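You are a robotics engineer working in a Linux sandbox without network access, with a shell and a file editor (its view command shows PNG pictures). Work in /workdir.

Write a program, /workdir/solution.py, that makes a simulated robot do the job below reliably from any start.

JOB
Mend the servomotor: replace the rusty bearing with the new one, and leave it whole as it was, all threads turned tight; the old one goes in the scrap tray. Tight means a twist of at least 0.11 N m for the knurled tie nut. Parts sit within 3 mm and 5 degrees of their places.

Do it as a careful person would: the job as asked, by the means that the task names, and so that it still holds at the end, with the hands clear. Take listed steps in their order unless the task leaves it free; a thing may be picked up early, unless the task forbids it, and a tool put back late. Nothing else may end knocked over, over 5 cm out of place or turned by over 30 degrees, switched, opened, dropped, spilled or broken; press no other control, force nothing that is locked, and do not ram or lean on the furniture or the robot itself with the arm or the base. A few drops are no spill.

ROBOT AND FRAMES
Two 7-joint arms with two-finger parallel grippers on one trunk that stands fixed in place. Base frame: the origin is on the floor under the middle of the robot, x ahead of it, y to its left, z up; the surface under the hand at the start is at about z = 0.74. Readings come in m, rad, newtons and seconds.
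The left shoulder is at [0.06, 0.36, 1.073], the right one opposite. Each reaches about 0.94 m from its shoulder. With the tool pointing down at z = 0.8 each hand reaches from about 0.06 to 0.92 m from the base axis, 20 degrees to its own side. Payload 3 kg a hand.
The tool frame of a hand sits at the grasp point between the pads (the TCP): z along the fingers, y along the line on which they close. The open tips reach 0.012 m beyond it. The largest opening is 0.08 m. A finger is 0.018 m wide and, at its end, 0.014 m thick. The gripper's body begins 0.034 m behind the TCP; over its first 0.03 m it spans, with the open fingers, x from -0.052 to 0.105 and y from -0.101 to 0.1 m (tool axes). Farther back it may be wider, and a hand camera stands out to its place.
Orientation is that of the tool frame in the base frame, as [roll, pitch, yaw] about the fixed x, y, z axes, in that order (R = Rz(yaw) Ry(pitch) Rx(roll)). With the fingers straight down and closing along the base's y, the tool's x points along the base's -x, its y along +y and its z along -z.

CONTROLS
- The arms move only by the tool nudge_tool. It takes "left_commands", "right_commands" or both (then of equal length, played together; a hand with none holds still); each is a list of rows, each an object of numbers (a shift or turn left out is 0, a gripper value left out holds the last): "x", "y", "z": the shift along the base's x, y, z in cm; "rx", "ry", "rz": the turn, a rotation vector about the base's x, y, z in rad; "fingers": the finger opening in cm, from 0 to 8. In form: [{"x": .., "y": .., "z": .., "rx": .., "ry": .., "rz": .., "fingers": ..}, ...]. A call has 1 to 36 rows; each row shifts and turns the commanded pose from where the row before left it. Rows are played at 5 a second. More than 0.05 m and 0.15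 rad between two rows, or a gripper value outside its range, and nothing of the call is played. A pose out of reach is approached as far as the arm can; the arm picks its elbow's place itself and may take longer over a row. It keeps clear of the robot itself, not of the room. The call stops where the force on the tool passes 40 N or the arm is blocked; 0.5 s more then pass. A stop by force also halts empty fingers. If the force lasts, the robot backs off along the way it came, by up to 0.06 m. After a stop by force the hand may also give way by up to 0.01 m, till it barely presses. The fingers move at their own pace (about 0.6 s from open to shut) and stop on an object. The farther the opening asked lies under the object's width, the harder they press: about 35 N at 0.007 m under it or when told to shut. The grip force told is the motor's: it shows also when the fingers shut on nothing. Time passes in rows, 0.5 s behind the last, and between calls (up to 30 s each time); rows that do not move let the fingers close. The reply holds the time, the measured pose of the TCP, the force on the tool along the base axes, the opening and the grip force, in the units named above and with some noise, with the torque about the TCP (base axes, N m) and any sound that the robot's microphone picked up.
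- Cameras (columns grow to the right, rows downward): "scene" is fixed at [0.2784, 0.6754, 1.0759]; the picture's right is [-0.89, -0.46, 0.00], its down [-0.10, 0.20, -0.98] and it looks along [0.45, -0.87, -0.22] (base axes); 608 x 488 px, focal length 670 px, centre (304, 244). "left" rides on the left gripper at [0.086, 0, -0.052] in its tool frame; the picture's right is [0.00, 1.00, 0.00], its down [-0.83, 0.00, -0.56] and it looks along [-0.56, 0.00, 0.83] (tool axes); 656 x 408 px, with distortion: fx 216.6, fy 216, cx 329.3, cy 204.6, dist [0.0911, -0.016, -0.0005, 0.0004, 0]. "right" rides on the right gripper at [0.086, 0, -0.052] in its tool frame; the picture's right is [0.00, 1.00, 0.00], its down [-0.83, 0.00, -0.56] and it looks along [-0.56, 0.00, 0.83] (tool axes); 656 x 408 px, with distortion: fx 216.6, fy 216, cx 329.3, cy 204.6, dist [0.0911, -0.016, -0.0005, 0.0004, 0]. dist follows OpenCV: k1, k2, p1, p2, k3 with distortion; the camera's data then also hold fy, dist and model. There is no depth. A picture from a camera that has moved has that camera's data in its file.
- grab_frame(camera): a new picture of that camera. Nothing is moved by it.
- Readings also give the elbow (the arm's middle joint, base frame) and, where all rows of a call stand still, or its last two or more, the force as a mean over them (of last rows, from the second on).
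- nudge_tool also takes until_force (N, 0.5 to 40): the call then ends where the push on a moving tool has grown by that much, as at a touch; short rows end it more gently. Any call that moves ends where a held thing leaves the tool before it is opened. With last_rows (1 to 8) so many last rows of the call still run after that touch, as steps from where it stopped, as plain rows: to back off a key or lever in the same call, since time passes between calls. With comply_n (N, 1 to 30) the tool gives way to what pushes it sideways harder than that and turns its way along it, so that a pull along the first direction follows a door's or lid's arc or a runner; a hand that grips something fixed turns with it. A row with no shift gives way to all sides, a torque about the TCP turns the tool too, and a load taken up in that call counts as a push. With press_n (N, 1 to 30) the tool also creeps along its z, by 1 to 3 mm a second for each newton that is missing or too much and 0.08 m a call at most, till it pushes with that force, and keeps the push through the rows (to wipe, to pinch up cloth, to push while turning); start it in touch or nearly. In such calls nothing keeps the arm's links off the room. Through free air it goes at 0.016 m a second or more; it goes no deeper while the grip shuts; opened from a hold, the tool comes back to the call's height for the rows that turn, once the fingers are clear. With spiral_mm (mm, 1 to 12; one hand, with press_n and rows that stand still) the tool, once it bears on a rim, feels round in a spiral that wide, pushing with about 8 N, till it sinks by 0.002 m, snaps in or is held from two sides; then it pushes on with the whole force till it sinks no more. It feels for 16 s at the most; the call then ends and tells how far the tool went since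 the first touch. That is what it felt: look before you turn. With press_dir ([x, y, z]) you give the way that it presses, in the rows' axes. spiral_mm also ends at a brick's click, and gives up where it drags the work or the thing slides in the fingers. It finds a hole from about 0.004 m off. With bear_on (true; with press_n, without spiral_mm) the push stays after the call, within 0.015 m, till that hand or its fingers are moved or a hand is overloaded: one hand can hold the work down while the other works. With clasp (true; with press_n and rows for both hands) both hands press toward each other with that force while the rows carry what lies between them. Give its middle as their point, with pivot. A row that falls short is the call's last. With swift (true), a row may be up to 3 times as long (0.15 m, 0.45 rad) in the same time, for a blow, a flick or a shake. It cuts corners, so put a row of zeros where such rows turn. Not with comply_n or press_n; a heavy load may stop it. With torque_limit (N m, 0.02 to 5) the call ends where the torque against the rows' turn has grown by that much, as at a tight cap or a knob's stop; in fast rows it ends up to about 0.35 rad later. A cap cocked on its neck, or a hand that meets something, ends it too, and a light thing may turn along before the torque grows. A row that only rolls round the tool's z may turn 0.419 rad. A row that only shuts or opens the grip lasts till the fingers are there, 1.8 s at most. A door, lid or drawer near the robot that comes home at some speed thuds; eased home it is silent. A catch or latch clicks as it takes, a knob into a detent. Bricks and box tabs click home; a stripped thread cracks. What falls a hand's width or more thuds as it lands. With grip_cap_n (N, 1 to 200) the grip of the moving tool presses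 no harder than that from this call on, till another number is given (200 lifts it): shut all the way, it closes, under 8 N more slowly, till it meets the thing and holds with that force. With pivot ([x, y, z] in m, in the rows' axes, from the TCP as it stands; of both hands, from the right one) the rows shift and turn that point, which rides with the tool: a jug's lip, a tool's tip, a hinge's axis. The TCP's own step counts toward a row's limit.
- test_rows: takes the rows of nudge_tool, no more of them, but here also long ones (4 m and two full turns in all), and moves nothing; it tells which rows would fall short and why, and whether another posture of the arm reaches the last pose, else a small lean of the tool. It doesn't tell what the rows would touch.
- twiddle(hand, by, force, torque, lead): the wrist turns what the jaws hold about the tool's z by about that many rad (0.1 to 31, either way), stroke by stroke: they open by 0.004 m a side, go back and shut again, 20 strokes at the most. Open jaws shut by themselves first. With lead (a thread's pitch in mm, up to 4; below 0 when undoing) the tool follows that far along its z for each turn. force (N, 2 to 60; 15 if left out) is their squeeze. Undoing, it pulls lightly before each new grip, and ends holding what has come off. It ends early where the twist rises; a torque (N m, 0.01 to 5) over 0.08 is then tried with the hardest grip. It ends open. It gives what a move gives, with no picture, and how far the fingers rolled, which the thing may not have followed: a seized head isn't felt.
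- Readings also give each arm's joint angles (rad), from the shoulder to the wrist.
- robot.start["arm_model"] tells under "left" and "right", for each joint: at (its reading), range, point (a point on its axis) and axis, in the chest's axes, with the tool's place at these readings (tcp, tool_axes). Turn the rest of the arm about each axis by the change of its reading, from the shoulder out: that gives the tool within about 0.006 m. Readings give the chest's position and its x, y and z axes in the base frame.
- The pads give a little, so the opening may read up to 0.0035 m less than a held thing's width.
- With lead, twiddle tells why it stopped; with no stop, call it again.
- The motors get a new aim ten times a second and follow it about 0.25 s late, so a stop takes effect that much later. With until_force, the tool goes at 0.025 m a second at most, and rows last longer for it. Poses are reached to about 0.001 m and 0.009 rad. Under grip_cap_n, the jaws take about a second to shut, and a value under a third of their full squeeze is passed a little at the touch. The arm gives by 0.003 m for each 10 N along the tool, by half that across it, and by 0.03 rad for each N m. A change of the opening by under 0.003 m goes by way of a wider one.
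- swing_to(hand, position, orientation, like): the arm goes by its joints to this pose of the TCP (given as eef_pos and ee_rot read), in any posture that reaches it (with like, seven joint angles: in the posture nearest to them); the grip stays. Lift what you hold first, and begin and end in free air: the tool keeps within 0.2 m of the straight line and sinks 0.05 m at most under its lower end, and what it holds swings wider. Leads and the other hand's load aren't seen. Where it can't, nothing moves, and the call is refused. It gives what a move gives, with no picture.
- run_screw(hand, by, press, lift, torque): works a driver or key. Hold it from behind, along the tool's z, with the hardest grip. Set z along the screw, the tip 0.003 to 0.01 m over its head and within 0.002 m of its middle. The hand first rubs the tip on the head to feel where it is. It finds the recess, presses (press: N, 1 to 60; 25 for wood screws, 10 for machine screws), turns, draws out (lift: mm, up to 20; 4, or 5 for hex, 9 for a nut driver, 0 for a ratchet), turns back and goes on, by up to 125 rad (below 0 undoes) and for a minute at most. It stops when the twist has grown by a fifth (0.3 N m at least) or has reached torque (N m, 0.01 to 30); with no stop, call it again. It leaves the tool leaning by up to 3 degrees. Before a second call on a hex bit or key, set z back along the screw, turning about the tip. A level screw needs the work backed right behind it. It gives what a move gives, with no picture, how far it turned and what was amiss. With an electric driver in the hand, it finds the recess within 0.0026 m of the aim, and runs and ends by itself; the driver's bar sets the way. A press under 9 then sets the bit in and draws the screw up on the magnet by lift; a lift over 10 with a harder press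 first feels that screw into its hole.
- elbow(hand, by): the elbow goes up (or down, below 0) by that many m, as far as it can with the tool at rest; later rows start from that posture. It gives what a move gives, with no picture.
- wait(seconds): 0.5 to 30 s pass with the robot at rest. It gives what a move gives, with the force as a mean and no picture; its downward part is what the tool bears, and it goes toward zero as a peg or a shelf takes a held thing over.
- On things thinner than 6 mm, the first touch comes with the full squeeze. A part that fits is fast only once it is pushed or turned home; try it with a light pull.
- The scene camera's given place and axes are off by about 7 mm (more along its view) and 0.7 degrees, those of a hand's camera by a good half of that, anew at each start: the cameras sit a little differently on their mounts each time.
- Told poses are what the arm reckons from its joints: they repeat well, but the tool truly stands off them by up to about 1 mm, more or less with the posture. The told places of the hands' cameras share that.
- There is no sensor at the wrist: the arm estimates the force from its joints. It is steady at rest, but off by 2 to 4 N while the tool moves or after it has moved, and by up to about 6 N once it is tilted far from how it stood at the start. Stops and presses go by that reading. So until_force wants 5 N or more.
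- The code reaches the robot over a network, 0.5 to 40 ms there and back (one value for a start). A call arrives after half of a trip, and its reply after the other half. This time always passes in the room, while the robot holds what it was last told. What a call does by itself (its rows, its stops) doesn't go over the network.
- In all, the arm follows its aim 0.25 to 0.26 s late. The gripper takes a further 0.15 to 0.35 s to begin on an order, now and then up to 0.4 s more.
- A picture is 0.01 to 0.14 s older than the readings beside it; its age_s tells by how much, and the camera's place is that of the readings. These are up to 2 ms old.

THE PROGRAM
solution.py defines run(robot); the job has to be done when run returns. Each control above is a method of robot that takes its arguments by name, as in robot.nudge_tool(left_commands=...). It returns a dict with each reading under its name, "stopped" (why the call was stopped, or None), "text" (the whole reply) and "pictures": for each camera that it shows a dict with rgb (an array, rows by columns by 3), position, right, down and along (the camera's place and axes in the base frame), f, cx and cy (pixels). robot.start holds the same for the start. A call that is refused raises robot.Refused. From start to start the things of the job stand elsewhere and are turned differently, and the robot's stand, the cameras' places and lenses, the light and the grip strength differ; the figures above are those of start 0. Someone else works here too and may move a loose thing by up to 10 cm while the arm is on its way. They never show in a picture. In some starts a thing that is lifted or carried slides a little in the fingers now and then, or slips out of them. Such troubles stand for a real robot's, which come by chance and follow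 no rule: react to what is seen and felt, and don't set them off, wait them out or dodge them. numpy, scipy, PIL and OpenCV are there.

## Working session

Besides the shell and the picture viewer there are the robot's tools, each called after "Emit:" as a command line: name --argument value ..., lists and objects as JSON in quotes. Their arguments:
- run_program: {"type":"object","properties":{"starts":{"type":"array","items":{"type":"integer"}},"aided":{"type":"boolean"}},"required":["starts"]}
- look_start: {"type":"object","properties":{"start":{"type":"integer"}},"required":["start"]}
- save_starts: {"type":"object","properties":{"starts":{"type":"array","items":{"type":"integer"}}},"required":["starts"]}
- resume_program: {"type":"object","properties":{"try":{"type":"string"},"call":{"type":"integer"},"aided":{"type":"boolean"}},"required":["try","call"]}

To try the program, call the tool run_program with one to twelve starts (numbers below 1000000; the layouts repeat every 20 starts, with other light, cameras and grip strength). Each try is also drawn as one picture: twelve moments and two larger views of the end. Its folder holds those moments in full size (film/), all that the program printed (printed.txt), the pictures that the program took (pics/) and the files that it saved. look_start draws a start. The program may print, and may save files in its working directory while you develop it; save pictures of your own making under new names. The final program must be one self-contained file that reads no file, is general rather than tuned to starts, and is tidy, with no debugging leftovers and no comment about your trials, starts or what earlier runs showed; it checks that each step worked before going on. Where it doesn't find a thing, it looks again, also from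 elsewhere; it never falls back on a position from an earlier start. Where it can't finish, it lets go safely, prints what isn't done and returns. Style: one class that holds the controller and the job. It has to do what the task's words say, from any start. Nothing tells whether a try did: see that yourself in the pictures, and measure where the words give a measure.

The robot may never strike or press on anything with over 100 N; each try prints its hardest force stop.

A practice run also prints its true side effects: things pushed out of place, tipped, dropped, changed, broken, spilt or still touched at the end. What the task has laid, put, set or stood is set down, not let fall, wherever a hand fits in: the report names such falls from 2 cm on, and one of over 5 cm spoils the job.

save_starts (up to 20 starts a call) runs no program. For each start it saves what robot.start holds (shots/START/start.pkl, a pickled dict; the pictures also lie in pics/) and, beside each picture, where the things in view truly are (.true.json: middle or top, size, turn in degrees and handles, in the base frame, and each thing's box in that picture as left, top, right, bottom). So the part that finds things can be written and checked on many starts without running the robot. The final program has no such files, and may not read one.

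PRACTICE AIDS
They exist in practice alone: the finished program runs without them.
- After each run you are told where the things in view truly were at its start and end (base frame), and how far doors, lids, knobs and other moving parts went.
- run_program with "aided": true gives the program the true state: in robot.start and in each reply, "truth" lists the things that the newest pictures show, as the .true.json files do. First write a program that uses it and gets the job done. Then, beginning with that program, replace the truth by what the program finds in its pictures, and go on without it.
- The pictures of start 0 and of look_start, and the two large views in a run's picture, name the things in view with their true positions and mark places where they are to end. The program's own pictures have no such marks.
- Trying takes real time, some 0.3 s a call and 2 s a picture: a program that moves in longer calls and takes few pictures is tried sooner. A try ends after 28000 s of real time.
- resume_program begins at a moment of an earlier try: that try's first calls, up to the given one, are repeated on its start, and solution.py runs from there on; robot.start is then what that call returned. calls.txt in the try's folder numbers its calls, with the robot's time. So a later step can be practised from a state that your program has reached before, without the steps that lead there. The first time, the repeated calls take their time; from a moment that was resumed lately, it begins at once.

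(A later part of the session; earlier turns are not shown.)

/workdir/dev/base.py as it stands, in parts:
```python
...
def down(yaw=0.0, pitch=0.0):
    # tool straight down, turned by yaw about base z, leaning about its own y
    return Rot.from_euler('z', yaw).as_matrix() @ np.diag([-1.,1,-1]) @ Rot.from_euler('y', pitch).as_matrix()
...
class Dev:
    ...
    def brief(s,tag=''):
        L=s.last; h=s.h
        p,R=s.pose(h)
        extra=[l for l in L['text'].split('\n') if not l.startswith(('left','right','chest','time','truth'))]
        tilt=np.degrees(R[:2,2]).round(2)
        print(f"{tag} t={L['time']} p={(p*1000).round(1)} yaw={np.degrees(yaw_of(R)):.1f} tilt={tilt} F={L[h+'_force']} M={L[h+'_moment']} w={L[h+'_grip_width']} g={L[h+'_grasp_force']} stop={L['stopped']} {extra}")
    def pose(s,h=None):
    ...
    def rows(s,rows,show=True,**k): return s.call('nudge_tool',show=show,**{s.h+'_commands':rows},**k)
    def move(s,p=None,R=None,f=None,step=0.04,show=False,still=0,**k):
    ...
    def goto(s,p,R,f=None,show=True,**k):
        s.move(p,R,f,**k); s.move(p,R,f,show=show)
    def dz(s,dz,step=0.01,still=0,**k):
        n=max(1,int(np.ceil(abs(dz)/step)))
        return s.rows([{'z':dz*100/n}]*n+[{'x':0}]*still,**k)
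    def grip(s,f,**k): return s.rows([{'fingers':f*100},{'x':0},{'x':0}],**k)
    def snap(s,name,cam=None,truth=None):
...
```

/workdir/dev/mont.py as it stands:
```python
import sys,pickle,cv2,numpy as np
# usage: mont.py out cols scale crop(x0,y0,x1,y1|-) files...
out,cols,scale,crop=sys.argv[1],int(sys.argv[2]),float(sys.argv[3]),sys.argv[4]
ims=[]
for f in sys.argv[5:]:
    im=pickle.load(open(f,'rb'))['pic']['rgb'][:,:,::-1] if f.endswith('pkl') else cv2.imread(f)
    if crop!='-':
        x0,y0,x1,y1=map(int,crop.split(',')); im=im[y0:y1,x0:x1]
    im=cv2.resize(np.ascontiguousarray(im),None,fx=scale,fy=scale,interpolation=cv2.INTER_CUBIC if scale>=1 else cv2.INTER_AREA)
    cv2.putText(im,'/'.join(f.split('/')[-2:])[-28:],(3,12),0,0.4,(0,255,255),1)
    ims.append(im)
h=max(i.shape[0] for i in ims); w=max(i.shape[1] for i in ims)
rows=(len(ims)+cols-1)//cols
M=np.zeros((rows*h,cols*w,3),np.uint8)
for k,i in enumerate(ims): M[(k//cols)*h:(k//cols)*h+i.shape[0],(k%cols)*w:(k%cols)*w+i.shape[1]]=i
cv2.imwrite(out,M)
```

```bash
cd /workdir/runs/006_start3; cut -c1-190 printed.txt | head -60; tail -1 calls.txt
```

```text
nudge_tool{} t=229.2 p=[513.4 -90.4 903.3] yaw=88.9 tilt=[-0.39 -0.51] F=[-0.1, -0.9, 1.2] M=[0.05, -0.16, -0.1] w=0.0159 g=40.3 stop=None []
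nudge_tool{} t=234.2 p=[620.1 267.9 785.2] yaw=-0.1 tilt=[-0.11 -0.03] F=[0.3, -0.8, 1.0] M=[0.06, -0.03, 0.07] w=0.0159 g=40.2 stop=None []
     T q0 knurled tie nut [0.543, -0.031, 0.831] [0.017, 0.017, 0.019] -71.0 0 [0.822, 0.841]
     T q0 knurled tie nut [0.62, 0.268, 0.779] [0.017, 0.017, 0.019] -101.0 0 [0.769, 0.788]
nudge_tool{'until_force': 6} t=237.2 p=[620.5 267.7 764.8] yaw=-0.1 tilt=[-0.11 -0.03] F=[0.6, -0.1, 0.7] M=[0.01, 0.03, 0.17] w=0.0159 g=39.9 stop=stopped in row 12 (left hand): the force o
     T q1 knurled tie nut [0.543, -0.031, 0.831] [0.017, 0.017, 0.019] -71.0 0 [0.822, 0.841]
     T q1 knurled tie nut [0.62, 0.268, 0.759] [0.017, 0.017, 0.019] -101.0 0 [0.749, 0.768]
nudge_tool{} t=238.7 p=[620.  268.1 765.1] yaw=-0.1 tilt=[-0.11 -0.03] F=[0.9, -0.8, 1.1] M=[0.09, 0.03, 0.14] w=0.0299 g=0.0 stop=None []
     T q2 knurled tie nut [0.543, -0.031, 0.831] [0.017, 0.017, 0.019] -71.0 0 [0.822, 0.841]
     T q2 knurled tie nut [0.619, 0.269, 0.758] [0.017, 0.017, 0.019] -101.0 0 [0.749, 0.768]
nudge_tool{} t=239.9 p=[620.1 268.7 884.7] yaw=-0.1 tilt=[-0.   -0.03] F=[0.3, -1.6, -0.4] M=[0.15, -0.07, 0.05] w=0.0299 g=0.0 stop=None []
nudge_tool{} t=243.4 p=[543.4 -29.8 865. ] yaw=-25.9 tilt=[-0.22  0.21] F=[0.3, -0.6, 0.2] M=[0.14, -0.06, 0.1] w=0.0239 g=0.1 stop=None []
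nudge_tool{} t=245.2 p=[542.7 -30.6 841.3] yaw=-25.5 tilt=[0.19 0.01] F=[0.8, -0.7, 0.7] M=[0.15, 0.0, 0.04] w=0.0239 g=0.0 stop=None []
     T q3 knurled tie nut [0.543, -0.031, 0.831] [0.017, 0.017, 0.019] -71.0 0 [0.822, 0.841]
     T q3 knurled tie nut [0.619, 0.269, 0.758] [0.017, 0.017, 0.019] -101.0 0 [0.749, 0.768]
nudge_tool{} t=247.7 p=[543.1 -31.  841.6] yaw=133.7 tilt=[0.07 0.06] F=[-0.3, -0.7, 1.6] M=[0.13, -0.15, 0.05] w=0.0239 g=0.1 stop=None []
      J [0.302, 0.583, 0.393, 1.932, -0.339, 0.691, -3.049]
nudge_tool{} t=248.8 p=[542.7 -31.1 841.5] yaw=133.8 tilt=[-0.01  0.15] F=[-1.0, -1.2, 1.5] M=[0.12, -0.09, 0.04] w=0.016 g=40.6 stop=None []
nudge_tool{} t=251.9 p=[542.3 -31.3 841.9] yaw=60.7 tilt=[ 0.03 -0.02] F=[-4.2, -1.2, 2.5] M=[0.18, 0.11, 0.01] w=0.016 g=40.1 stop=None []
      J [1.189, 0.618, -0.529, 1.925, 0.461, 0.719, 1.445]
nudge_tool{} t=253.4 p=[542.4 -31.3 842. ] yaw=60.8 tilt=[ 0.03 -0.02] F=[1.1, -0.8, 0.9] M=[0.12, 0.18, -0.03] w=0.0241 g=0.0 stop=None []
nudge_tool{} t=256.6 p=[543.  -30.8 842. ] yaw=133.1 tilt=[ 0.14 -0.1 ] F=[1.4, -1.5, 1.0] M=[0.14, -0.07, 0.01] w=0.0241 g=0.1 stop=None []
      J [0.293, 0.581, 0.401, 1.936, -0.346, 0.688, -3.056]
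nudge_tool{} t=257.7 p=[542.8 -31.2 841.1] yaw=133.7 tilt=[-0.03 -0.1 ] F=[0.8, -1.2, 0.2] M=[-0.04, 0.05, 0.02] w=0.0159 g=40.1 stop=None []
nudge_tool{} t=260.8 p=[542.5 -31.4 841.6] yaw=60.5 tilt=[-0.08  0.04] F=[-3.7, -3.2, 0.3] M=[0.17, 0.01, 0.07] w=0.0159 g=39.9 stop=None []
      J [1.185, 0.62, -0.527, 1.925, 0.461, 0.721, 1.442]
nudge_tool{} t=263.1 p=[542.5 -31.4 841.6] yaw=60.9 tilt=[-0.08  0.04] F=[0.8, -1.1, -1.0] M=[0.11, 0.02, 0.07] w=0.0238 g=0.1 stop=None []
nudge_tool{} t=266.2 p=[543.6 -30.1 840.9] yaw=133.3 tilt=[-0.15 -0.14] F=[0.0, -0.4, 2.1] M=[0.06, -0.07, 0.03] w=0.0238 g=0.0 stop=None []
      J [0.267, 0.592, 0.426, 1.932, -0.363, 0.693, -3.044]
nudge_tool{} t=267.4 p=[542.8 -30.8 841.8] yaw=133.4 tilt=[-0.07 -0.22] F=[0.5, -2.7, 1.5] M=[0.09, 0.02, -0.05] w=0.0159 g=39.6 stop=None []
nudge_tool{} t=270.5 p=[542.5 -31.  842.3] yaw=60.7 tilt=[-0.18  0.1 ] F=[-4.8, 0.1, 3.8] M=[0.11, 0.05, -0.03] w=0.0159 g=40.3 stop=None []
      J [1.176, 0.614, -0.518, 1.923, 0.449, 0.721, 1.452]
nudge_tool{} t=272.0 p=[542.6 -31.3 842.5] yaw=60.9 tilt=[-0.08  0.04] F=[1.0, -0.6, 1.7] M=[0.18, 0.13, -0.05] w=0.0239 g=0.0 stop=None []
nudge_tool{} t=275.1 p=[542.6 -30.7 840.7] yaw=133.2 tilt=[ 0.01 -0.31] F=[0.4, -0.7, -0.3] M=[0.06, 0.12, 0.0] w=0.0239 g=0.0 stop=None []
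      J [0.258, 0.593, 0.436, 1.936, -0.372, 0.691, -3.039]
nudge_tool{} t=276.2 p=[542.8 -31.1 841.3] yaw=133.8 tilt=[ 0.01 -0.31] F=[-1.8, -2.3, 0.2] M=[-0.04, 0.14, -0.1] w=0.016 g=40.6 stop=None []
nudge_tool{} t=279.3 p=[542.4 -31.3 841.8] yaw=60.7 tilt=[-0.34  0.06] F=[-2.8, -0.4, 2.2] M=[0.1, 0.02, -0.05] w=0.016 g=40.0 stop=None []
      J [1.171, 0.616, -0.513, 1.922, 0.445, 0.724, 1.454]
nudge_tool{} t=280.9 p=[542.5 -31.4 841.9] yaw=60.9 tilt=[-0.34  0.06] F=[0.2, 0.1, 1.4] M=[0.07, -0.15, -0.07] w=0.0241 g=0.0 stop=None []
nudge_tool{} t=284.1 p=[542.9 -30.5 840.5] yaw=133.5 tilt=[-0.23 -0.06] F=[0.3, -0.3, 0.7] M=[0.13, -0.01, 0.03] w=0.0241 g=0.1 stop=None []
      J [0.26, 0.595, 0.436, 1.93, -0.374, 0.698, -3.033]
nudge_tool{} t=285.2 p=[542.5 -31.1 841.9] yaw=133.6 tilt=[-0.23 -0.06] F=[-0.2, -2.1, 1.9] M=[0.24, 0.05, -0.02] w=0.0157 g=40.1 stop=None []
nudge_tool{} t=288.3 p=[542.3 -31.3 842.3] yaw=60.7 tilt=[-0.03 -0.12] F=[-3.9, -1.5, 2.6] M=[0.11, 0.13, -0.06] w=0.0157 g=40.4 stop=None []
      J [1.154, 0.607, -0.492, 1.929, 0.429, 0.71, 1.463]
nudge_tool{} t=290.3 p=[542.4 -31.2 842.4] yaw=61.2 tilt=[-0.03 -0.12] F=[2.1, 0.0, 0.2] M=[0.05, 0.28, -0.07] w=0.0237 g=0.1 stop=None []
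nudge_tool{} t=293.4 p=[543.5 -30.5 841.6] yaw=133.2 tilt=[ 0.06 -0.03] F=[1.9, -0.3, 0.6] M=[0.01, 0.16, 0.03] w=0.0237 g=0.0 stop=None []
      J [0.244, 0.597, 0.454, 1.93, -0.389, 0.7, -3.026]
nudge_tool{} t=294.3 p=[543.1 -30.9 841.3] yaw=133.7 tilt=[-0.07 -0.06] F=[-0.4, -1.8, 1.5] M=[-0.03, 0.06, 0.01] w=0.016 g=40.2 stop=None []
nudge_tool{} t=297.4 p=[542.2 -31.4 841.8] yaw=60.5 tilt=[-0.16 -0.1 ] F=[-2.5, -3.8, 1.7] M=[0.14, 0.02, -0.03] w=0.016 g=40.1 stop=None []
      J [1.141, 0.604, -0.48, 1.929, 0.421, 0.71, 1.464]
nudge_tool{} t=298.1 p=[542.2 -31.4 841.8] yaw=60.5 tilt=[-0.26 -0.05] F=[-0.6, -5.0, -3.2] M=[0.09, 0.07, -0.01] w=0.0159 g=40.5 stop=None []
     T s5 motor service stand [0.528, -0.06, 0.785] [0.14, 0.11, 0.09] -71.0 0 [0.74, 0.83]
     T s5 knurled tie nut [0.543, -0.031, 0.835] [0.017, 0.017, 0.019] -149.0 0 [0.826, 0.845]
     T s5 knurled tie nut [0.619, 0.269, 0.758] [0.017, 0.017, 0.019] -101.0 0 [0.749, 0.768]
nudge_tool{} t=298.9 p=[542.2 -31.4 841.8] yaw=60.5 tilt=[-0.26 -0.05] F=[-1.7, -3.6, 1.3] M=[0.12, 0.18, 0.0] w=0.0159 g=40.1 stop=None []
nudge_tool{} t=299.9 p=[542.9 -30.  840.9] yaw=60.0 tilt=[-0.29 -0.1 ] F=[1.0, -0.6, 0.7] M=[0.01, 0.16, 0.03] w=0.0239 g=0.1 stop=None []
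nudge_tool{} t=303.1 p=[542.9 -30.5 841.2] yaw=133.3 tilt=[-0.15  0.02] F=[0.9, -1.6, 0.0] M=[0.16, 0.0, 0.14] w=0.0239 g=0.0 stop=None []
      J [0.262, 0.592, 0.433, 1.932, -0.372, 0.698, -3.037]
nudge_tool{} t=304.0 p=[542.8 -31.1 841.1] yaw=133.8 tilt=[-0.15  0.02] F=[-0.5, -1.7, 1.2] M=[-0.01, -0.01, 0.09] w=0.0159 g=40.1 stop=None []
nudge_tool{} t=307.1 p=[542.7 -31.3 841.5] yaw=60.5 tilt=[-0.03  0.02] F=[-2.5, -1.2, 1.8] M=[-0.12, -0.02, 0.08] w=0.0159 g=40.0 stop=None []
117 333.4 s grab_frame
```

```bash
cd /workdir; cat > dev/e6.py <<'EOF'
def run(robot):
    d=Dev(robot,'left')
    m=np.array([0.5283,-0.0603,0]); b=np.array([0.62,0.268,0]); sy=np.radians(-71); by=np.radians(-100)
    def onb(u,v,z): return b+[u*np.cos(by)-v*np.sin(by),u*np.sin(by)+v*np.cos(by),z]
    diag=sy+np.radians(135)-np.pi
    Z=np.array([0,0,1.])
    n=m-0.0332*np.array([np.cos(diag),np.sin(diag),0])
    d.rows([{'rz':0.4}]*9)
    d.goto(n+Z*0.865,down(-0.45))
    d.snap('q0')
    d.goto(n+Z*0.843,down(-0.45),step=0.01)
    d.grip(0)
    d.dz(0.05)
    d.snap('q1',truth=['nut'])
    d.move(onb(-0.07,0,0.89),down(0))
    d.goto(onb(-0.07,0,0.785),down(0))
    d.dz(-0.03,step=0.002,until_force=6)
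    d.grip(0.03)
    d.dz(0.12,step=0.04)
    d.snap('q2',truth=['nut'])
    cy=sy
    d.move(m+Z*0.89,down(cy),f=0.08)
    d.goto(m+Z*0.86,down(cy))
    d.snap('c0')
    d.goto(m+Z*0.820,down(cy),step=0.01)
    d.grip(0)
    d.snap('c1',truth=['cap'])
    for i in range(3): d.dz(0.003,still=2)
    d.dz(0.02)
    d.snap('c2',truth=['cap'])
    d.dz(0.03)
    d.snap('c3',truth=['cap','rotor','bearing','spacer','washer'])
    d.move(onb(0.04,0.065,0.88),down(by+np.pi/2))
    d.goto(onb(0.04,0.065,0.785),down(by+np.pi/2))
    d.dz(-0.03,step=0.002,until_force=6)
    d.grip(0.08)
    d.snap('c4',truth=['cap'])
    d.dz(0.12,step=0.04)
    d.move(m+Z*0.89,down(cy),f=0.08)
    d.goto(m+Z*0.86,down(cy))
    d.snap('i0',truth=[''])
    d.goto(m+Z*0.86+0.05*np.array([np.cos(cy),np.sin(cy),0]),down(cy))
    d.snap('i1')
    d.goto(m+Z*0.845-0.03*np.array([np.cos(cy),np.sin(cy),0]),down(cy))
    d.snap('i2')
    d.goto(m+Z*0.88,down(cy))
EOF
cat dev/base.py dev/e6.py > solution.py
```

```text
(no output)
```

Emit:
resume_program --try "006_start3" --call 117 --aided true

```text
start 3: the program ran to its end; ended at 388 s after 50 calls; force stops 0; side effects: none; picture: runs/007_start3/film.png
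truly, at the start (base frame, m): motor service stand middle [0.528, -0.06, 0.785], turned -71.0 degrees; new bearing middle [0.548, 0.21, 0.758], turned -100.0 degrees; motor front cap middle [0.528, -0.06, 0.813], turned -71.0 degrees; knurled tie nut middle [0.543, -0.03, 0.831], turned -71.0 degrees; knurled tie nut middle [0.514, -0.09, 0.831], turned -71.0 degrees; belt pulley middle [0.528, -0.06, 0.837], turned -71.0 degrees; scrap tray top [0.596, -0.253, 0.744], turned -127.0 degrees; motor parts board middle [0.62, 0.268, 0.75], turned -100.0 degrees; scrap tray middle [0.596, -0.253, 0.752], turned -127.0 degrees; servomotor leaflet middle [0.884, 0.036, 0.873], turned -87.0 degrees
truly, at the end (base frame, m): motor service stand middle [0.528, -0.06, 0.785], turned -71.0 degrees; motor rotor middle [0.528, -0.06, 0.801], turned -71.0 degrees; new bearing middle [0.548, 0.21, 0.758], turned -100.0 degrees; preload spacer middle [0.528, -0.061, 0.816], turned -72.0 degrees; motor front cap middle [0.679, 0.217, 0.76], turned -10.0 degrees; knurled tie nut middle [0.632, 0.338, 0.758], turned 18.0 degrees; knurled tie nut middle [0.619, 0.269, 0.758], turned -101.0 degrees; belt pulley middle [0.603, 0.2, 0.758], turned 45.0 degrees; rusty bearing middle [0.528, -0.061, 0.809], turned -72.0 degrees; scrap tray top [0.596, -0.253, 0.744], turned -127.0 degrees; scrap tray middle [0.596, -0.253, 0.752], turned -127.0 degrees; servomotor leaflet middle [0.884, 0.036, 0.873], turned -87.0 degrees; motor parts board middle [0.62, 0.268, 0.75], turned -100.0 degrees

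nudge_tool{'until_force': 6} t=375.0 p=[677.8 216.8 766.9] yaw=-9.9 tilt=[-0.19  0.24] F=[0.7, -1.2, 0.9] M=[0.02, -0.09, 0.1] w=0.0577 g=40.0 stop=stopped in row 12 (left hand): the force on the tool changed by as much as was asked; the commanded pose now lies on the row's line, as far along as the tool got ["stopped in row 12 (left hand): the force on the tool changed by as much as was asked; the commanded pose now lies on the row's line, as far along as the tool got"]
nudge_tool{} t=376.5 p=[677.7 216.8 766.8] yaw=-9.9 tilt=[-0.19  0.24] F=[0.1, -1.7, 0.3] M=[0.12, -0.07, 0.08] w=0.0797 g=0.2 stop=None []
     T c4 motor front cap [0.679, 0.217, 0.76] [0.058, 0.058, 0.022] -10.0 0 [0.749, 0.77]
nudge_tool{} t=377.6 p=[676.5 216.7 886.4] yaw=-9.9 tilt=[-0.02  0.21] F=[-0.7, -1.0, 1.0] M=[0.09, -0.09, 0.01] w=0.0797 g=0.0 stop=None []
nudge_tool{} t=382.6 p=[528.7 -60.  859.7] yaw=-71.2 tilt=[-0.3 -0.1] F=[0.8, 0.4, 1.8] M=[-0.17, 0.08, 0.1] w=0.0797 g=0.1 stop=None []
     T i0 motor service stand [0.528, -0.06, 0.785] [0.14, 0.11, 0.09] -71.0 0 [0.74, 0.83]
     T i0 motor rotor [0.528, -0.06, 0.801] [0.038, 0.038, 0.084] -71.0 0 [0.759, 0.843]
     T i0 new bearing [0.548, 0.21, 0.758] [0.022, 0.022, 0.007] -100.0 0 [0.755, 0.762]
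     T i0 preload spacer [0.528, -0.061, 0.816] [0.016, 0.016, 0.006] -72.0 0 [0.813, 0.819]
     T i0 motor front cap [0.679, 0.217, 0.76] [0.058, 0.058, 0.022] -10.0 0 [0.749, 0.77]
     T i0 knurled tie nut [0.632, 0.338, 0.758] [0.017, 0.017, 0.019] 18.0 0 [0.749, 0.768]
     T i0 knurled tie nut [0.619, 0.269, 0.758] [0.017, 0.017, 0.019] -101.0 0 [0.749, 0.768]
     T i0 belt pulley [0.603, 0.2, 0.758] [0.02, 0.02, 0.018] 45.0 0 [0.749, 0.767]
     T i0 rusty bearing [0.528, -0.061, 0.809] [0.022, 0.022, 0.007] -72.0 0 [0.806, 0.813]
     T i0 scrap tray [0.596, -0.253, 0.752] [0.11, 0.09, 0.024] -127.0 0 [0.74, 0.764]
     T i0 motor parts board [0.62, 0.268, 0.75] [0.22, 0.22, 0.021] -100.0 0 [0.74, 0.761]
     T i0 servomotor leaflet [0.884, 0.036, 0.873] [0.42, 0.193, 0.265] -87.0 0 [0.74, 1.005]
nudge_tool{} t=384.3 p=[ 544.8 -107.8  859.9] yaw=-71.2 tilt=[ 0.43 -0.28] F=[0.3, 0.1, 0.9] M=[-0.06, -0.08, 0.02] w=0.0797 g=0.0 stop=None []
nudge_tool{} t=386.1 p=[519.1 -32.  844.8] yaw=-71.2 tilt=[-0.19 -0.07] F=[-0.4, 0.2, 1.6] M=[-0.07, -0.22, 0.02] w=0.0797 g=0.1 stop=None []
nudge_tool{} t=387.9 p=[528.7 -60.1 880.7] yaw=-71.1 tilt=[-0.19 -0.07] F=[0.0, 0.3, 1.3] M=[-0.16, -0.12, 0.0] w=0.0797 g=0.1 stop=None []
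```

```bash
cd /workdir/runs/007_start3; cut -c1-170 printed.txt | head -32; tail -1 calls.txt;  python3 ../../dev/mont.py /tmp/b.png 3 1.6 170,60,490,380 q0.pkl c0.pkl c2.pkl i0.pkl i1.pkl i2.pkl
```

```text
nudge_tool{} t=335.9 p=[542.9 -30.1 861.1] yaw=-19.8 tilt=[-0.23 -0.14] F=[0.1, -1.2, 1.4] M=[0.17, -0.01, 0.12] w=0.0241 g=0.1 stop=None []
nudge_tool{} t=337.3 p=[542.5 -30.1 864.6] yaw=-25.8 tilt=[0.24 0.11] F=[0.2, -1.4, 0.5] M=[0.18, -0.06, 0.01] w=0.0241 g=0.0 stop=None []
nudge_tool{} t=339.2 p=[542.3 -29.9 843.2] yaw=-25.8 tilt=[-0.19 -0.14] F=[-1.0, -0.7, 0.1] M=[0.05, -0.12, -0.06] w=0.0241 g=0.0 stop=None []
nudge_tool{} t=340.7 p=[542.1 -30.1 843.3] yaw=-25.8 tilt=[-0.19 -0.14] F=[-0.3, -1.4, 0.7] M=[0.01, 0.03, -0.1] w=0.0159 g=40.4 stop=None []
nudge_tool{} t=342.2 p=[541.6 -30.1 893.2] yaw=-25.8 tilt=[-0.22  0.21] F=[0.6, -0.4, -0.2] M=[0.05, 0.02, -0.02] w=0.0159 g=39.5 stop=None []
     T q1 knurled tie nut [0.543, -0.03, 0.886] [0.017, 0.017, 0.019] -8.0 0 [0.876, 0.895]
     T q1 knurled tie nut [0.619, 0.269, 0.758] [0.017, 0.017, 0.019] -101.0 0 [0.749, 0.768]
nudge_tool{} t=346.6 p=[631.6 336.9 784.2] yaw=-0.1 tilt=[-0.   -0.03] F=[-0.4, -0.3, 0.2] M=[0.04, 0.04, 0.09] w=0.0159 g=40.0 stop=None []
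nudge_tool{'until_force': 6} t=349.5 p=[631.8 336.8 765.5] yaw=-0.0 tilt=[-0.11 -0.03] F=[0.0, -0.5, 1.3] M=[-0.01, 0.04, 0.02] w=0.0159 g=40.1 stop=stopped in row 12 (le
nudge_tool{} t=351.0 p=[631.8 336.8 765.5] yaw=-0.1 tilt=[-0.   -0.03] F=[0.0, -0.8, 1.3] M=[0.01, 0.02, 0.02] w=0.0299 g=0.1 stop=None []
nudge_tool{} t=352.8 p=[631.7 336.7 885.8] yaw=-0.0 tilt=[-0.   -0.03] F=[0.3, -0.2, 1.0] M=[-0.02, 0.01, 0.15] w=0.0299 g=0.0 stop=None []
     T q2 knurled tie nut [0.632, 0.338, 0.758] [0.017, 0.017, 0.019] 18.0 0 [0.749, 0.768]
     T q2 knurled tie nut [0.619, 0.269, 0.758] [0.017, 0.017, 0.019] -101.0 0 [0.749, 0.768]
nudge_tool{} t=358.5 p=[528.6 -60.1 860.7] yaw=-71.2 tilt=[ 0.12 -0.08] F=[0.7, -0.2, 0.6] M=[0.1, -0.01, 0.03] w=0.0796 g=0.0 stop=None []
nudge_tool{} t=360.7 p=[528.5 -59.3 819.9] yaw=-70.9 tilt=[0.19 0.07] F=[0.2, -0.9, 0.0] M=[0.12, -0.05, 0.04] w=0.0796 g=0.1 stop=None []
nudge_tool{} t=362.6 p=[527.9 -59.4 819.9] yaw=-70.8 tilt=[0.19 0.07] F=[-0.3, -0.2, 0.8] M=[0.02, -0.08, 0.05] w=0.0577 g=40.4 stop=None []
     T c1 motor front cap [0.528, -0.06, 0.813] [0.058, 0.058, 0.022] -71.0 0 [0.802, 0.824]
nudge_tool{} t=363.8 p=[527.8 -60.2 822.3] yaw=-70.9 tilt=[0.19 0.07] F=[0.2, 0.8, -1.6] M=[-0.06, 0.01, 0.01] w=0.0577 g=40.0 stop=None []
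nudge_tool{} t=364.9 p=[527.9 -60.2 826.2] yaw=-70.8 tilt=[0.19 0.07] F=[-0.3, -1.4, -0.1] M=[0.12, -0.05, -0.05] w=0.0577 g=40.5 stop=None []
nudge_tool{} t=366.0 p=[527.9 -60.2 828.7] yaw=-70.8 tilt=[0.19 0.07] F=[1.1, -0.6, -0.6] M=[0.05, 0.04, -0.03] w=0.0577 g=40.4 stop=None []
nudge_tool{} t=366.9 p=[527.9 -60.2 848.1] yaw=-70.8 tilt=[0.19 0.07] F=[0.0, -1.5, -1.4] M=[0.15, -0.16, -0.03] w=0.0577 g=39.7 stop=None []
     T c2 motor front cap [0.528, -0.061, 0.841] [0.058, 0.058, 0.022] -71.0 0 [0.83, 0.852]
nudge_tool{} t=368.0 p=[527.6 -60.  878.4] yaw=-70.8 tilt=[0.19 0.07] F=[0.4, -0.4, -0.7] M=[-0.05, -0.11, 0.05] w=0.0577 g=40.3 stop=None []
     T c3 motor rotor [0.528, -0.06, 0.801] [0.038, 0.038, 0.084] -71.0 0 [0.759, 0.843]
     T c3 new bearing [0.548, 0.21, 0.758] [0.022, 0.022, 0.007] -100.0 0 [0.755, 0.762]
     T c3 preload spacer [0.528, -0.061, 0.816] [0.016, 0.016, 0.006] -72.0 0 [0.813, 0.819]
     T c3 motor front cap [0.528, -0.061, 0.871] [0.058, 0.058, 0.022] -71.0 0 [0.86, 0.882]
     T c3 rusty bearing [0.528, -0.061, 0.809] [0.022, 0.022, 0.007] -72.0 0 [0.806, 0.813]
nudge_tool{} t=372.1 p=[677.3 216.5 785.4] yaw=-9.9 tilt=[-0.23  0.36] F=[0.9, 0.6, -0.5] M=[-0.03, -0.03, -0.08] w=0.0577 g=40.0 stop=None []
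nudge_tool{'until_force': 6} t=375.0 p=[677.8 216.8 766.9] yaw=-9.9 tilt=[-0.19  0.24] F=[0.7, -1.2, 0.9] M=[0.02, -0.09, 0.1] w=0.0577 g=40.0 stop=stopped in row 12 (lef
nudge_tool{} t=376.5 p=[677.7 216.8 766.8] yaw=-9.9 tilt=[-0.19  0.24] F=[0.1, -1.7, 0.3] M=[0.12, -0.07, 0.08] w=0.0797 g=0.2 stop=None []
     T c4 motor front cap [0.679, 0.217, 0.76] [0.058, 0.058, 0.022] -10.0 0 [0.749, 0.77]
167 387.9 s nudge_tool
```

View /tmp/b.png

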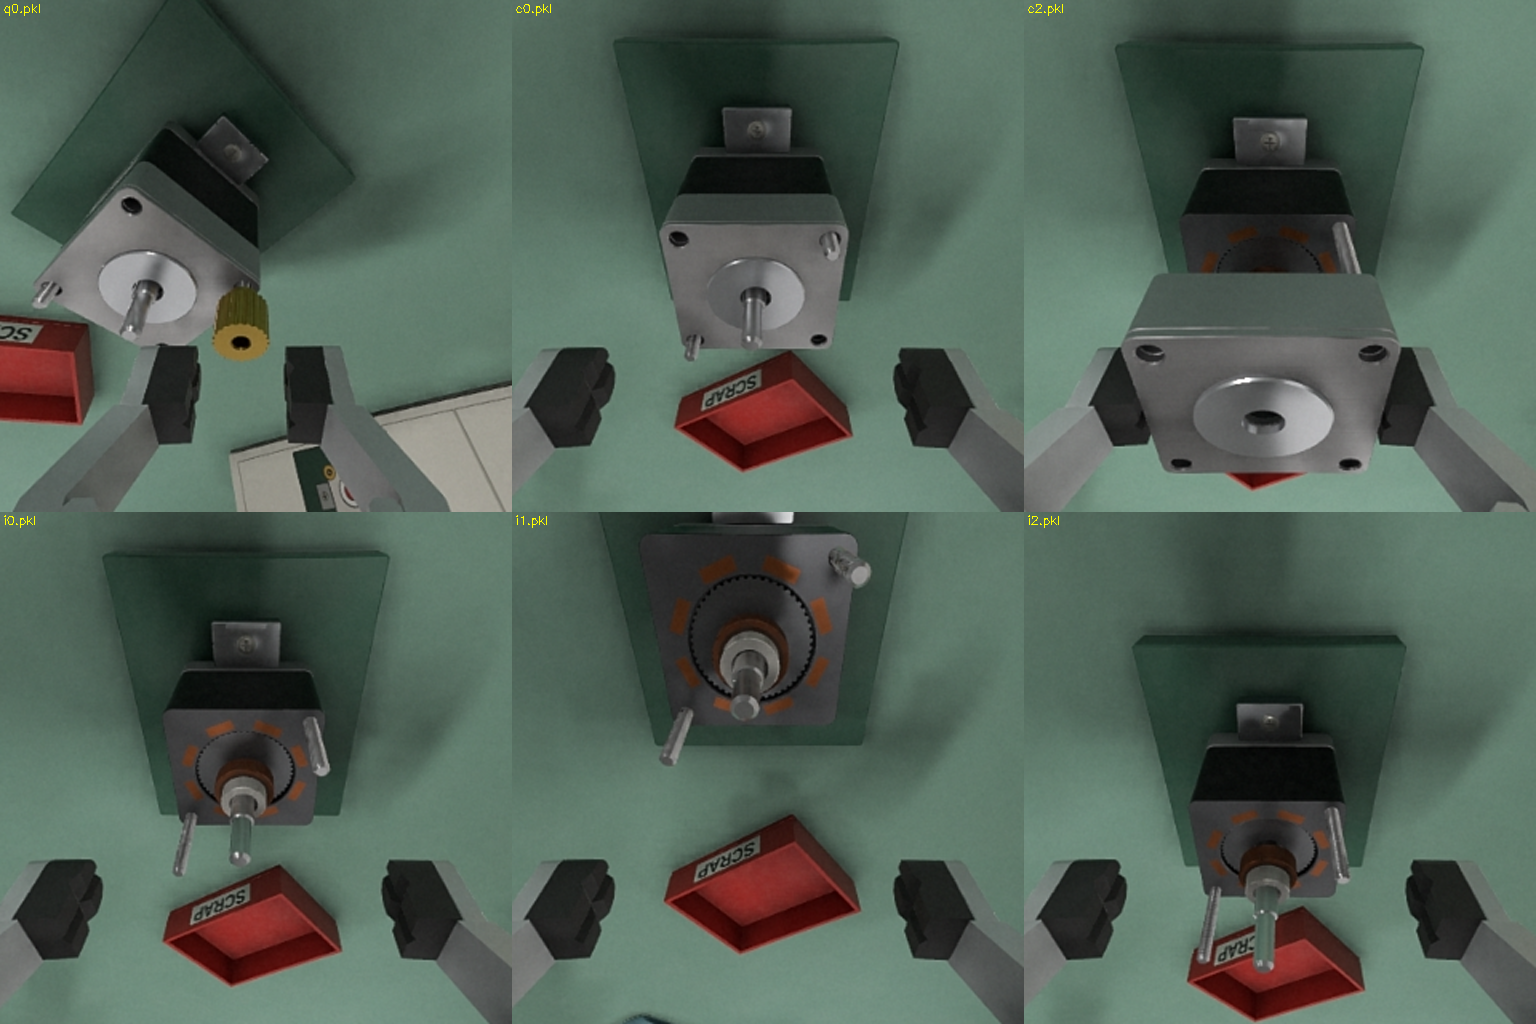

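```bash
cd /workdir; cat > dev/e7.py <<'EOF'
def run(robot):
    d=Dev(robot,'left')
    m=np.array([0.5283,-0.0603,0]); b=np.array([0.62,0.268,0]); sy=np.radians(-71); by=np.radians(-100)
    def onb(u,v,z): return b+[u*np.cos(by)-v*np.sin(by),u*np.sin(by)+v*np.cos(by),z]
    diag=sy+np.radians(135)-np.pi
    Z=np.array([0,0,1.])
    d.goto(m+Z*0.86,down(diag),f=0.035)
    d.goto(m+Z*0.826,down(diag),step=0.01)
    d.grip(0)
    d.snap('s0',truth=['spacer','rusty'])
    for i in range(2): d.dz(0.003,still=2)
    d.dz(0.03)
    d.snap('s1',truth=['spacer','rusty'])
    d.dz(0.03,step=0.03)
    d.move(onb(0,-0.0608,0.88),down(0))
    d.goto(onb(0,-0.0608,0.785),down(0))
    d.snap('s2',truth=['spacer'])
    d.dz(-0.03,step=0.002,until_force=6)
    d.grip(0.035)
    d.snap('s3',truth=['spacer'])
    d.dz(0.12,step=0.04)
    d.move(m+Z*0.88,down(diag),f=0.035)
    d.goto(m+Z*0.86,down(diag),f=0.035)
    d.snap('r0')
    d.goto(m+Z*0.817,down(diag),step=0.01)
    d.grip(0)
    d.snap('r1',truth=['rotor','rusty'])
    for i in range(5): d.dz(0.003,still=2)
    d.snap('r2',truth=['rotor','rusty','stand'])
EOF
cat dev/base.py dev/e7.py > solution.py
```

```text
(no output)
```

Emit:
resume_program --try "007_start3" --call 167 --aided true

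```text
start 3: the program ran to its end; ended at 424 s after 33 calls; force stops 1, the hardest at 40 N; side effects: mr worn is still touched; picture: runs/008_start3/film.png
truly, at the start (base frame, m): motor service stand middle [0.528, -0.06, 0.785], turned -71.0 degrees; new bearing middle [0.548, 0.21, 0.758], turned -100.0 degrees; motor front cap middle [0.528, -0.06, 0.813], turned -71.0 degrees; knurled tie nut middle [0.543, -0.03, 0.831], turned -71.0 degrees; knurled tie nut middle [0.514, -0.09, 0.831], turned -71.0 degrees; belt pulley middle [0.528, -0.06, 0.837], turned -71.0 degrees; scrap tray top [0.596, -0.253, 0.744], turned -127.0 degrees; motor parts board middle [0.62, 0.268, 0.75], turned -100.0 degrees; scrap tray middle [0.596, -0.253, 0.752], turned -127.0 degrees; servomotor leaflet middle [0.884, 0.036, 0.873], turned -87.0 degrees
truly, at the end (base frame, m): motor service stand middle [0.528, -0.06, 0.785], turned -71.0 degrees; motor rotor middle [0.528, -0.06, 0.801], turned -71.0 degrees; new bearing middle [0.548, 0.21, 0.758], turned -100.0 degrees; preload spacer middle [0.561, 0.28, 0.758], turned 44.0 degrees; motor front cap middle [0.679, 0.217, 0.76], turned -10.0 degrees; knurled tie nut middle [0.632, 0.338, 0.758], turned 18.0 degrees; knurled tie nut middle [0.619, 0.269, 0.758], turned -101.0 degrees; belt pulley middle [0.603, 0.2, 0.758], turned 45.0 degrees; rusty bearing middle [0.528, -0.06, 0.824], turned -71.0 degrees; scrap tray top [0.596, -0.253, 0.744], turned -127.0 degrees; scrap tray middle [0.596, -0.253, 0.752], turned -127.0 degrees; motor parts board middle [0.62, 0.268, 0.75], turned -100.0 degrees; servomotor leaflet middle [0.884, 0.036, 0.873], turned -87.0 degrees
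topped in row 10 (left hand): the force on the tool changed by as much as was asked; the commanded pose now lies on the row's line, as far along as the tool got"]
nudge_tool{} t=407.2 p=[560.7 278.9 768.4] yaw=-0.2 tilt=[0.11 0.09] F=[0.2, -0.5, 1.4] M=[0.04, -0.01, 0.03] w=0.0355 g=0.1 stop=None ['stops so far: 1, the hardest at 40 N']
     T s3 preload spacer [0.561, 0.28, 0.758] [0.016, 0.016, 0.006] 44.0 0 [0.755, 0.761]
nudge_tool{} t=408.5 p=[560.3 279.3 888.2] yaw=-0.2 tilt=[0.23 0.09] F=[1.0, -0.9, 2.1] M=[0.06, 0.16, 0.04] w=0.0355 g=0.1 stop=None ['stops so far: 1, the hardest at 40 N']
nudge_tool{} t=414.2 p=[528.7 -60.1 860.1] yaw=-115.8 tilt=[-0.11  0.24] F=[0.1, -0.6, 0.3] M=[0.1, -0.04, 0.03] w=0.0355 g=0.1 stop=None ['stops so far: 1, the hardest at 40 N']
nudge_tool{} t=416.4 p=[528.2 -60.5 816.9] yaw=-116.3 tilt=[ 0.03 -0.14] F=[0.5, -0.4, 1.4] M=[-0.05, 0.02, 0.12] w=0.0355 g=0.1 stop=None ['stops so far: 1, the hardest at 40 N']
nudge_tool{} t=417.9 p=[528.2 -60.5 816.8] yaw=-116.3 tilt=[ 0.03 -0.14] F=[0.7, -0.4, 1.6] M=[-0.05, 0.05, 0.13] w=0.0205 g=39.9 stop=None ['stops so far: 1, the hardest at 40 N']
     T r1 motor rotor [0.528, -0.06, 0.801] [0.038, 0.038, 0.084] -71.0 0 [0.759, 0.843]
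     T r1 rusty bearing [0.528, -0.06, 0.81] [0.022, 0.022, 0.007] -71.0 1 [0.806, 0.813]
nudge_tool{} t=419.1 p=[528.1 -60.5 819.8] yaw=-116.3 tilt=[ 0.03 -0.14] F=[-0.1, -1.1, 1.1] M=[0.07, -0.05, 0.12] w=0.0205 g=40.5 stop=None ['stops so far: 1, the hardest at 40 N']
nudge_tool{} t=420.2 p=[528.2 -60.4 822.5] yaw=-116.3 tilt=[ 0.03 -0.14] F=[-0.2, -0.9, 0.4] M=[0.03, -0.08, 0.08] w=0.0205 g=39.9 stop=None ['stops so far: 1, the hardest at 40 N']
nudge_tool{} t=421.3 p=[528.  -60.4 825.8] yaw=-116.3 tilt=[ 0.03 -0.14] F=[1.1, -1.6, 0.9] M=[0.08, 0.01, 0.06] w=0.0205 g=39.9 stop=None ['stops so far: 1, the hardest at 40 N']
nudge_tool{} t=422.4 p=[528.2 -60.5 828.7] yaw=-116.3 tilt=[ 0.03 -0.14] F=[1.7, 0.1, 0.4] M=[-0.1, 0.08, 0.03] w=0.0205 g=40.0 stop=None ['stops so far: 1, the hardest at 40 N']
nudge_tool{} t=423.5 p=[528.4 -60.9 831.7] yaw=-116.3 tilt=[ 0.03 -0.14] F=[0.5, -1.7, -0.2] M=[0.06, -0.03, 0.08] w=0.0205 g=40.2 stop=None ['stops so far: 1, the hardest at 40 N']
     T r2 motor service stand [0.528, -0.06, 0.785] [0.14, 0.11, 0.09] -71.0 0 [0.74, 0.83]
     T r2 motor rotor [0.528, -0.06, 0.801] [0.038, 0.038, 0.084] -71.0 0 [0.759, 0.843]
     T r2 rusty bearing [0.528, -0.06, 0.824] [0.022, 0.022, 0.007] -71.0 1 [0.821, 0.828]
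```

```bash
cd /workdir/runs/008_start3; cut -c1-190 printed.txt | head -22; tail -1 calls.txt;  python3 ../../dev/mont.py /tmp/b.png 4 1.4 190,110,470,380 s0.pkl s1.pkl s2.pkl s3.pkl r0.pkl r1.pkl r2.pkl
```

```text
nudge_tool{} t=390.4 p=[528.1 -60.3 859.3] yaw=-115.7 tilt=[0.02 0.12] F=[0.5, -0.3, 1.4] M=[0.03, -0.01, 0.12] w=0.0351 g=0.0 stop=None []
nudge_tool{} t=392.6 p=[528.1 -60.6 825.5] yaw=-116.2 tilt=[0.08 0.09] F=[0.8, -0.5, 2.3] M=[0.07, 0.02, 0.22] w=0.0351 g=0.2 stop=None []
nudge_tool{} t=393.6 p=[528.3 -60.5 826.5] yaw=-116.2 tilt=[0.08 0.09] F=[-0.2, -0.9, 0.7] M=[0.07, -0.08, 0.08] w=0.0146 g=40.0 stop=stopped in row 1 (left hand): the force on the tool pass
     T s0 preload spacer [0.528, -0.06, 0.816] [0.016, 0.016, 0.006] -72.0 3 [0.813, 0.82]
     T s0 rusty bearing [0.528, -0.061, 0.81] [0.022, 0.022, 0.007] -71.0 1 [0.806, 0.813]
nudge_tool{} t=394.7 p=[528.1 -60.6 829.7] yaw=-116.2 tilt=[0.08 0.09] F=[0.8, -0.9, 0.5] M=[0.01, 0.02, 0.01] w=0.0146 g=40.0 stop=None ['stops so far: 1, the hardest at 40 N']
nudge_tool{} t=395.8 p=[527.8 -60.4 832.7] yaw=-116.2 tilt=[0.08 0.09] F=[-0.2, -1.3, 0.6] M=[0.1, -0.06, 0.02] w=0.0146 g=39.5 stop=None ['stops so far: 1, the hardest at 40 N']
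nudge_tool{} t=396.9 p=[527.4 -60.4 862. ] yaw=-116.2 tilt=[0.08 0.09] F=[0.7, -0.3, 0.1] M=[0.07, 0.03, 0.03] w=0.0146 g=39.9 stop=None ['stops so far: 1, the hardest at 40 N']
     T s1 preload spacer [0.527, -0.06, 0.852] [0.016, 0.016, 0.006] -72.0 3 [0.848, 0.855]
     T s1 rusty bearing [0.528, -0.061, 0.809] [0.022, 0.022, 0.007] -71.0 0 [0.806, 0.813]
nudge_tool{} t=397.8 p=[527.4 -60.2 892.1] yaw=-116.2 tilt=[0.08 0.09] F=[0.6, -0.9, 1.4] M=[0.1, -0.05, 0.08] w=0.0146 g=40.1 stop=None ['stops so far: 1, the hardest at 40 N']
nudge_tool{} t=403.1 p=[560.3 278.8 784.5] yaw=-0.3 tilt=[0.12 0.09] F=[0.6, -0.2, 1.4] M=[0.0, 0.05, -0.02] w=0.0146 g=39.9 stop=None ['stops so far: 1, the hardest at 40 N']
     T s2 preload spacer [0.56, 0.28, 0.775] [0.016, 0.016, 0.006] 44.0 3 [0.771, 0.778]
nudge_tool{'until_force': 6} t=405.7 p=[560.7 278.8 768.4] yaw=-0.2 tilt=[0.11 0.09] F=[0.3, -0.6, 1.8] M=[0.01, 0.02, 0.01] w=0.0146 g=40.1 stop=stopped in row 10 (left hand): the force on 
nudge_tool{} t=407.2 p=[560.7 278.9 768.4] yaw=-0.2 tilt=[0.11 0.09] F=[0.2, -0.5, 1.4] M=[0.04, -0.01, 0.03] w=0.0355 g=0.1 stop=None ['stops so far: 1, the hardest at 40 N']
     T s3 preload spacer [0.561, 0.28, 0.758] [0.016, 0.016, 0.006] 44.0 0 [0.755, 0.761]
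nudge_tool{} t=408.5 p=[560.3 279.3 888.2] yaw=-0.2 tilt=[0.23 0.09] F=[1.0, -0.9, 2.1] M=[0.06, 0.16, 0.04] w=0.0355 g=0.1 stop=None ['stops so far: 1, the hardest at 40 N']
nudge_tool{} t=414.2 p=[528.7 -60.1 860.1] yaw=-115.8 tilt=[-0.11  0.24] F=[0.1, -0.6, 0.3] M=[0.1, -0.04, 0.03] w=0.0355 g=0.1 stop=None ['stops so far: 1, the hardest at 40 N']
nudge_tool{} t=416.4 p=[528.2 -60.5 816.9] yaw=-116.3 tilt=[ 0.03 -0.14] F=[0.5, -0.4, 1.4] M=[-0.05, 0.02, 0.12] w=0.0355 g=0.1 stop=None ['stops so far: 1, the hardest at 40 N']
nudge_tool{} t=417.9 p=[528.2 -60.5 816.8] yaw=-116.3 tilt=[ 0.03 -0.14] F=[0.7, -0.4, 1.6] M=[-0.05, 0.05, 0.13] w=0.0205 g=39.9 stop=None ['stops so far: 1, the hardest at 40 N']
     T r1 motor rotor [0.528, -0.06, 0.801] [0.038, 0.038, 0.084] -71.0 0 [0.759, 0.843]
     T r1 rusty bearing [0.528, -0.06, 0.81] [0.022, 0.022, 0.007] -71.0 1 [0.806, 0.813]
200 423.5 s grab_frame
```

View /tmp/b.png

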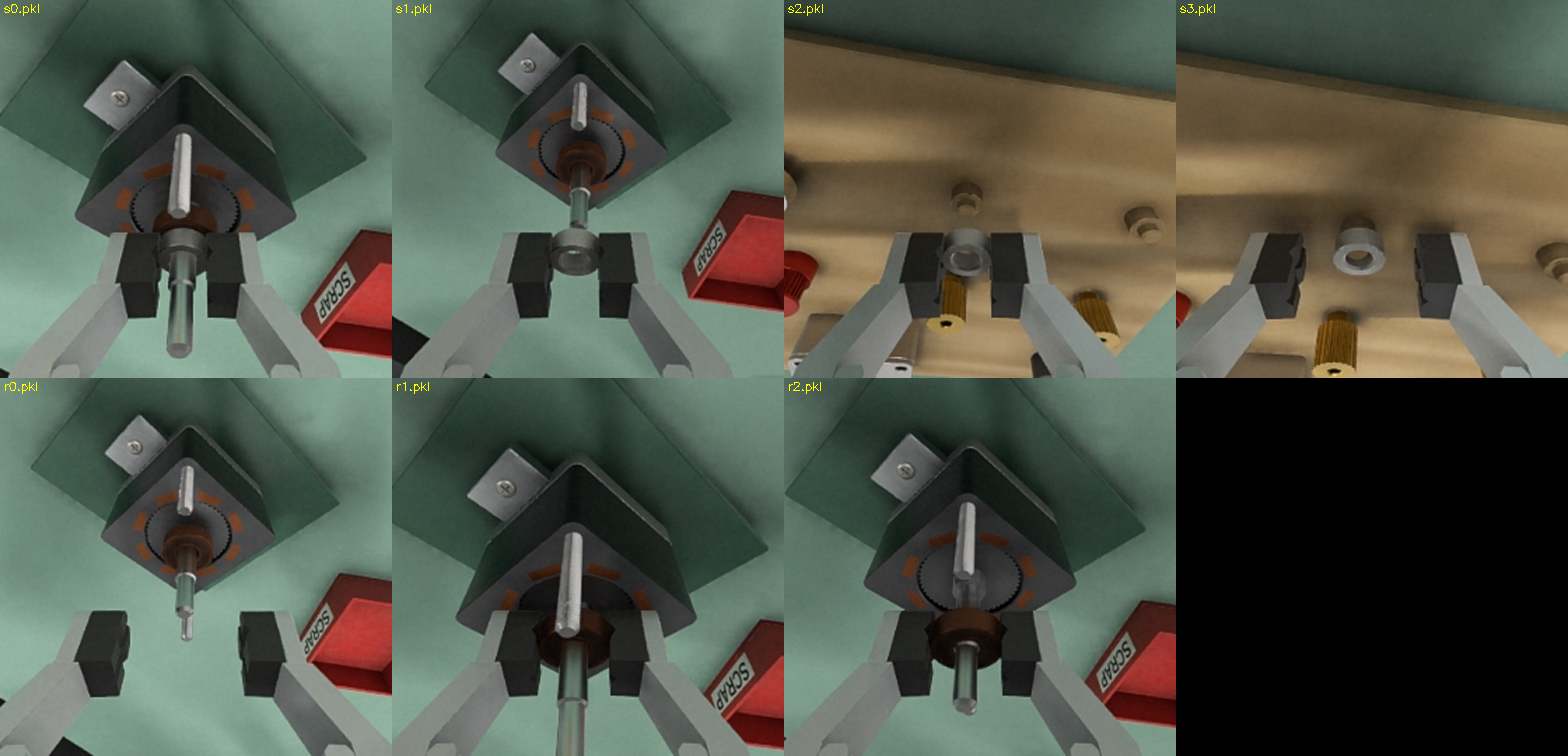

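```bash
cd /workdir; sed -i "s/extra=\[l for l in L\['text'\].split('\\\\n') if not l.startswith(('left','right','chest','time','truth'))\]/extra=[l[:150] for l in L['text'].split('\\\\n') if not l.startswith(('left','right','chest','time','truth','stop'))]/; s/stop={L\['stopped'\]}/stop={str(L['stopped'])[:110]}/" dev/base.py; grep -n "extra" dev/base.py; cat > dev/e8.py <<'EOF'
def run(robot):
    d=Dev(robot,'left')
    m=np.array([0.5283,-0.0603,0]); b=np.array([0.62,0.268,0]); sy=np.radians(-71); by=np.radians(-100)
    def onb(u,v,z): return b+[u*np.cos(by)-v*np.sin(by),u*np.sin(by)+v*np.cos(by),z]
    diag=sy+np.radians(135)-np.pi
    Z=np.array([0,0,1.])
    d.dz(0.05)
    d.move([0.596,-0.253,0.88],down(-0.8),show=True)
    d.move([0.596,-0.253,0.78],down(-0.8),show=True)
    d.dz(-0.03,step=0.003,until_force=6)
    d.grip(0.035)
    d.snap('t0',truth=['rusty'])
    d.dz(0.13,step=0.04)
    d.move(onb(0.07,-0.0608,0.89),down(0))
    d.goto(onb(0.07,-0.0608,0.79),down(0))
    d.goto(onb(0.07,-0.0608,0.765),down(0),step=0.01)
    d.grip(0)
    d.dz(0.02)
    d.snap('n0',truth=['new'])
    d.dz(0.1,step=0.04)
    d.move(m+Z*0.88,down(diag))
    d.goto(m+Z*0.856,down(diag))
    d.snap('n1',truth=['new'])
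    d.dz(-0.05,step=0.003,until_force=6)
    d.snap('n2',truth=['new'])
    d.rows([{'x':0}]*8,press_n=12)
    d.snap('n3',truth=['new'])
EOF
cat dev/base.py dev/e8.py > solution.py
```

```text
20:        extra=[l[:150] for l in L['text'].split('\n') if not l.startswith(('left','right','chest','time','truth','stop'))]
22:        print(f"{tag} t={L['time']} p={(p*1000).round(1)} yaw={np.degrees(yaw_of(R)):.1f} tilt={tilt} F={L[h+'_force']} M={L[h+'_moment']} w={L[h+'_grip_width']} g={L[h+'_grasp_force']} stop={str(L['stopped'])[:110]} {extra}")
```

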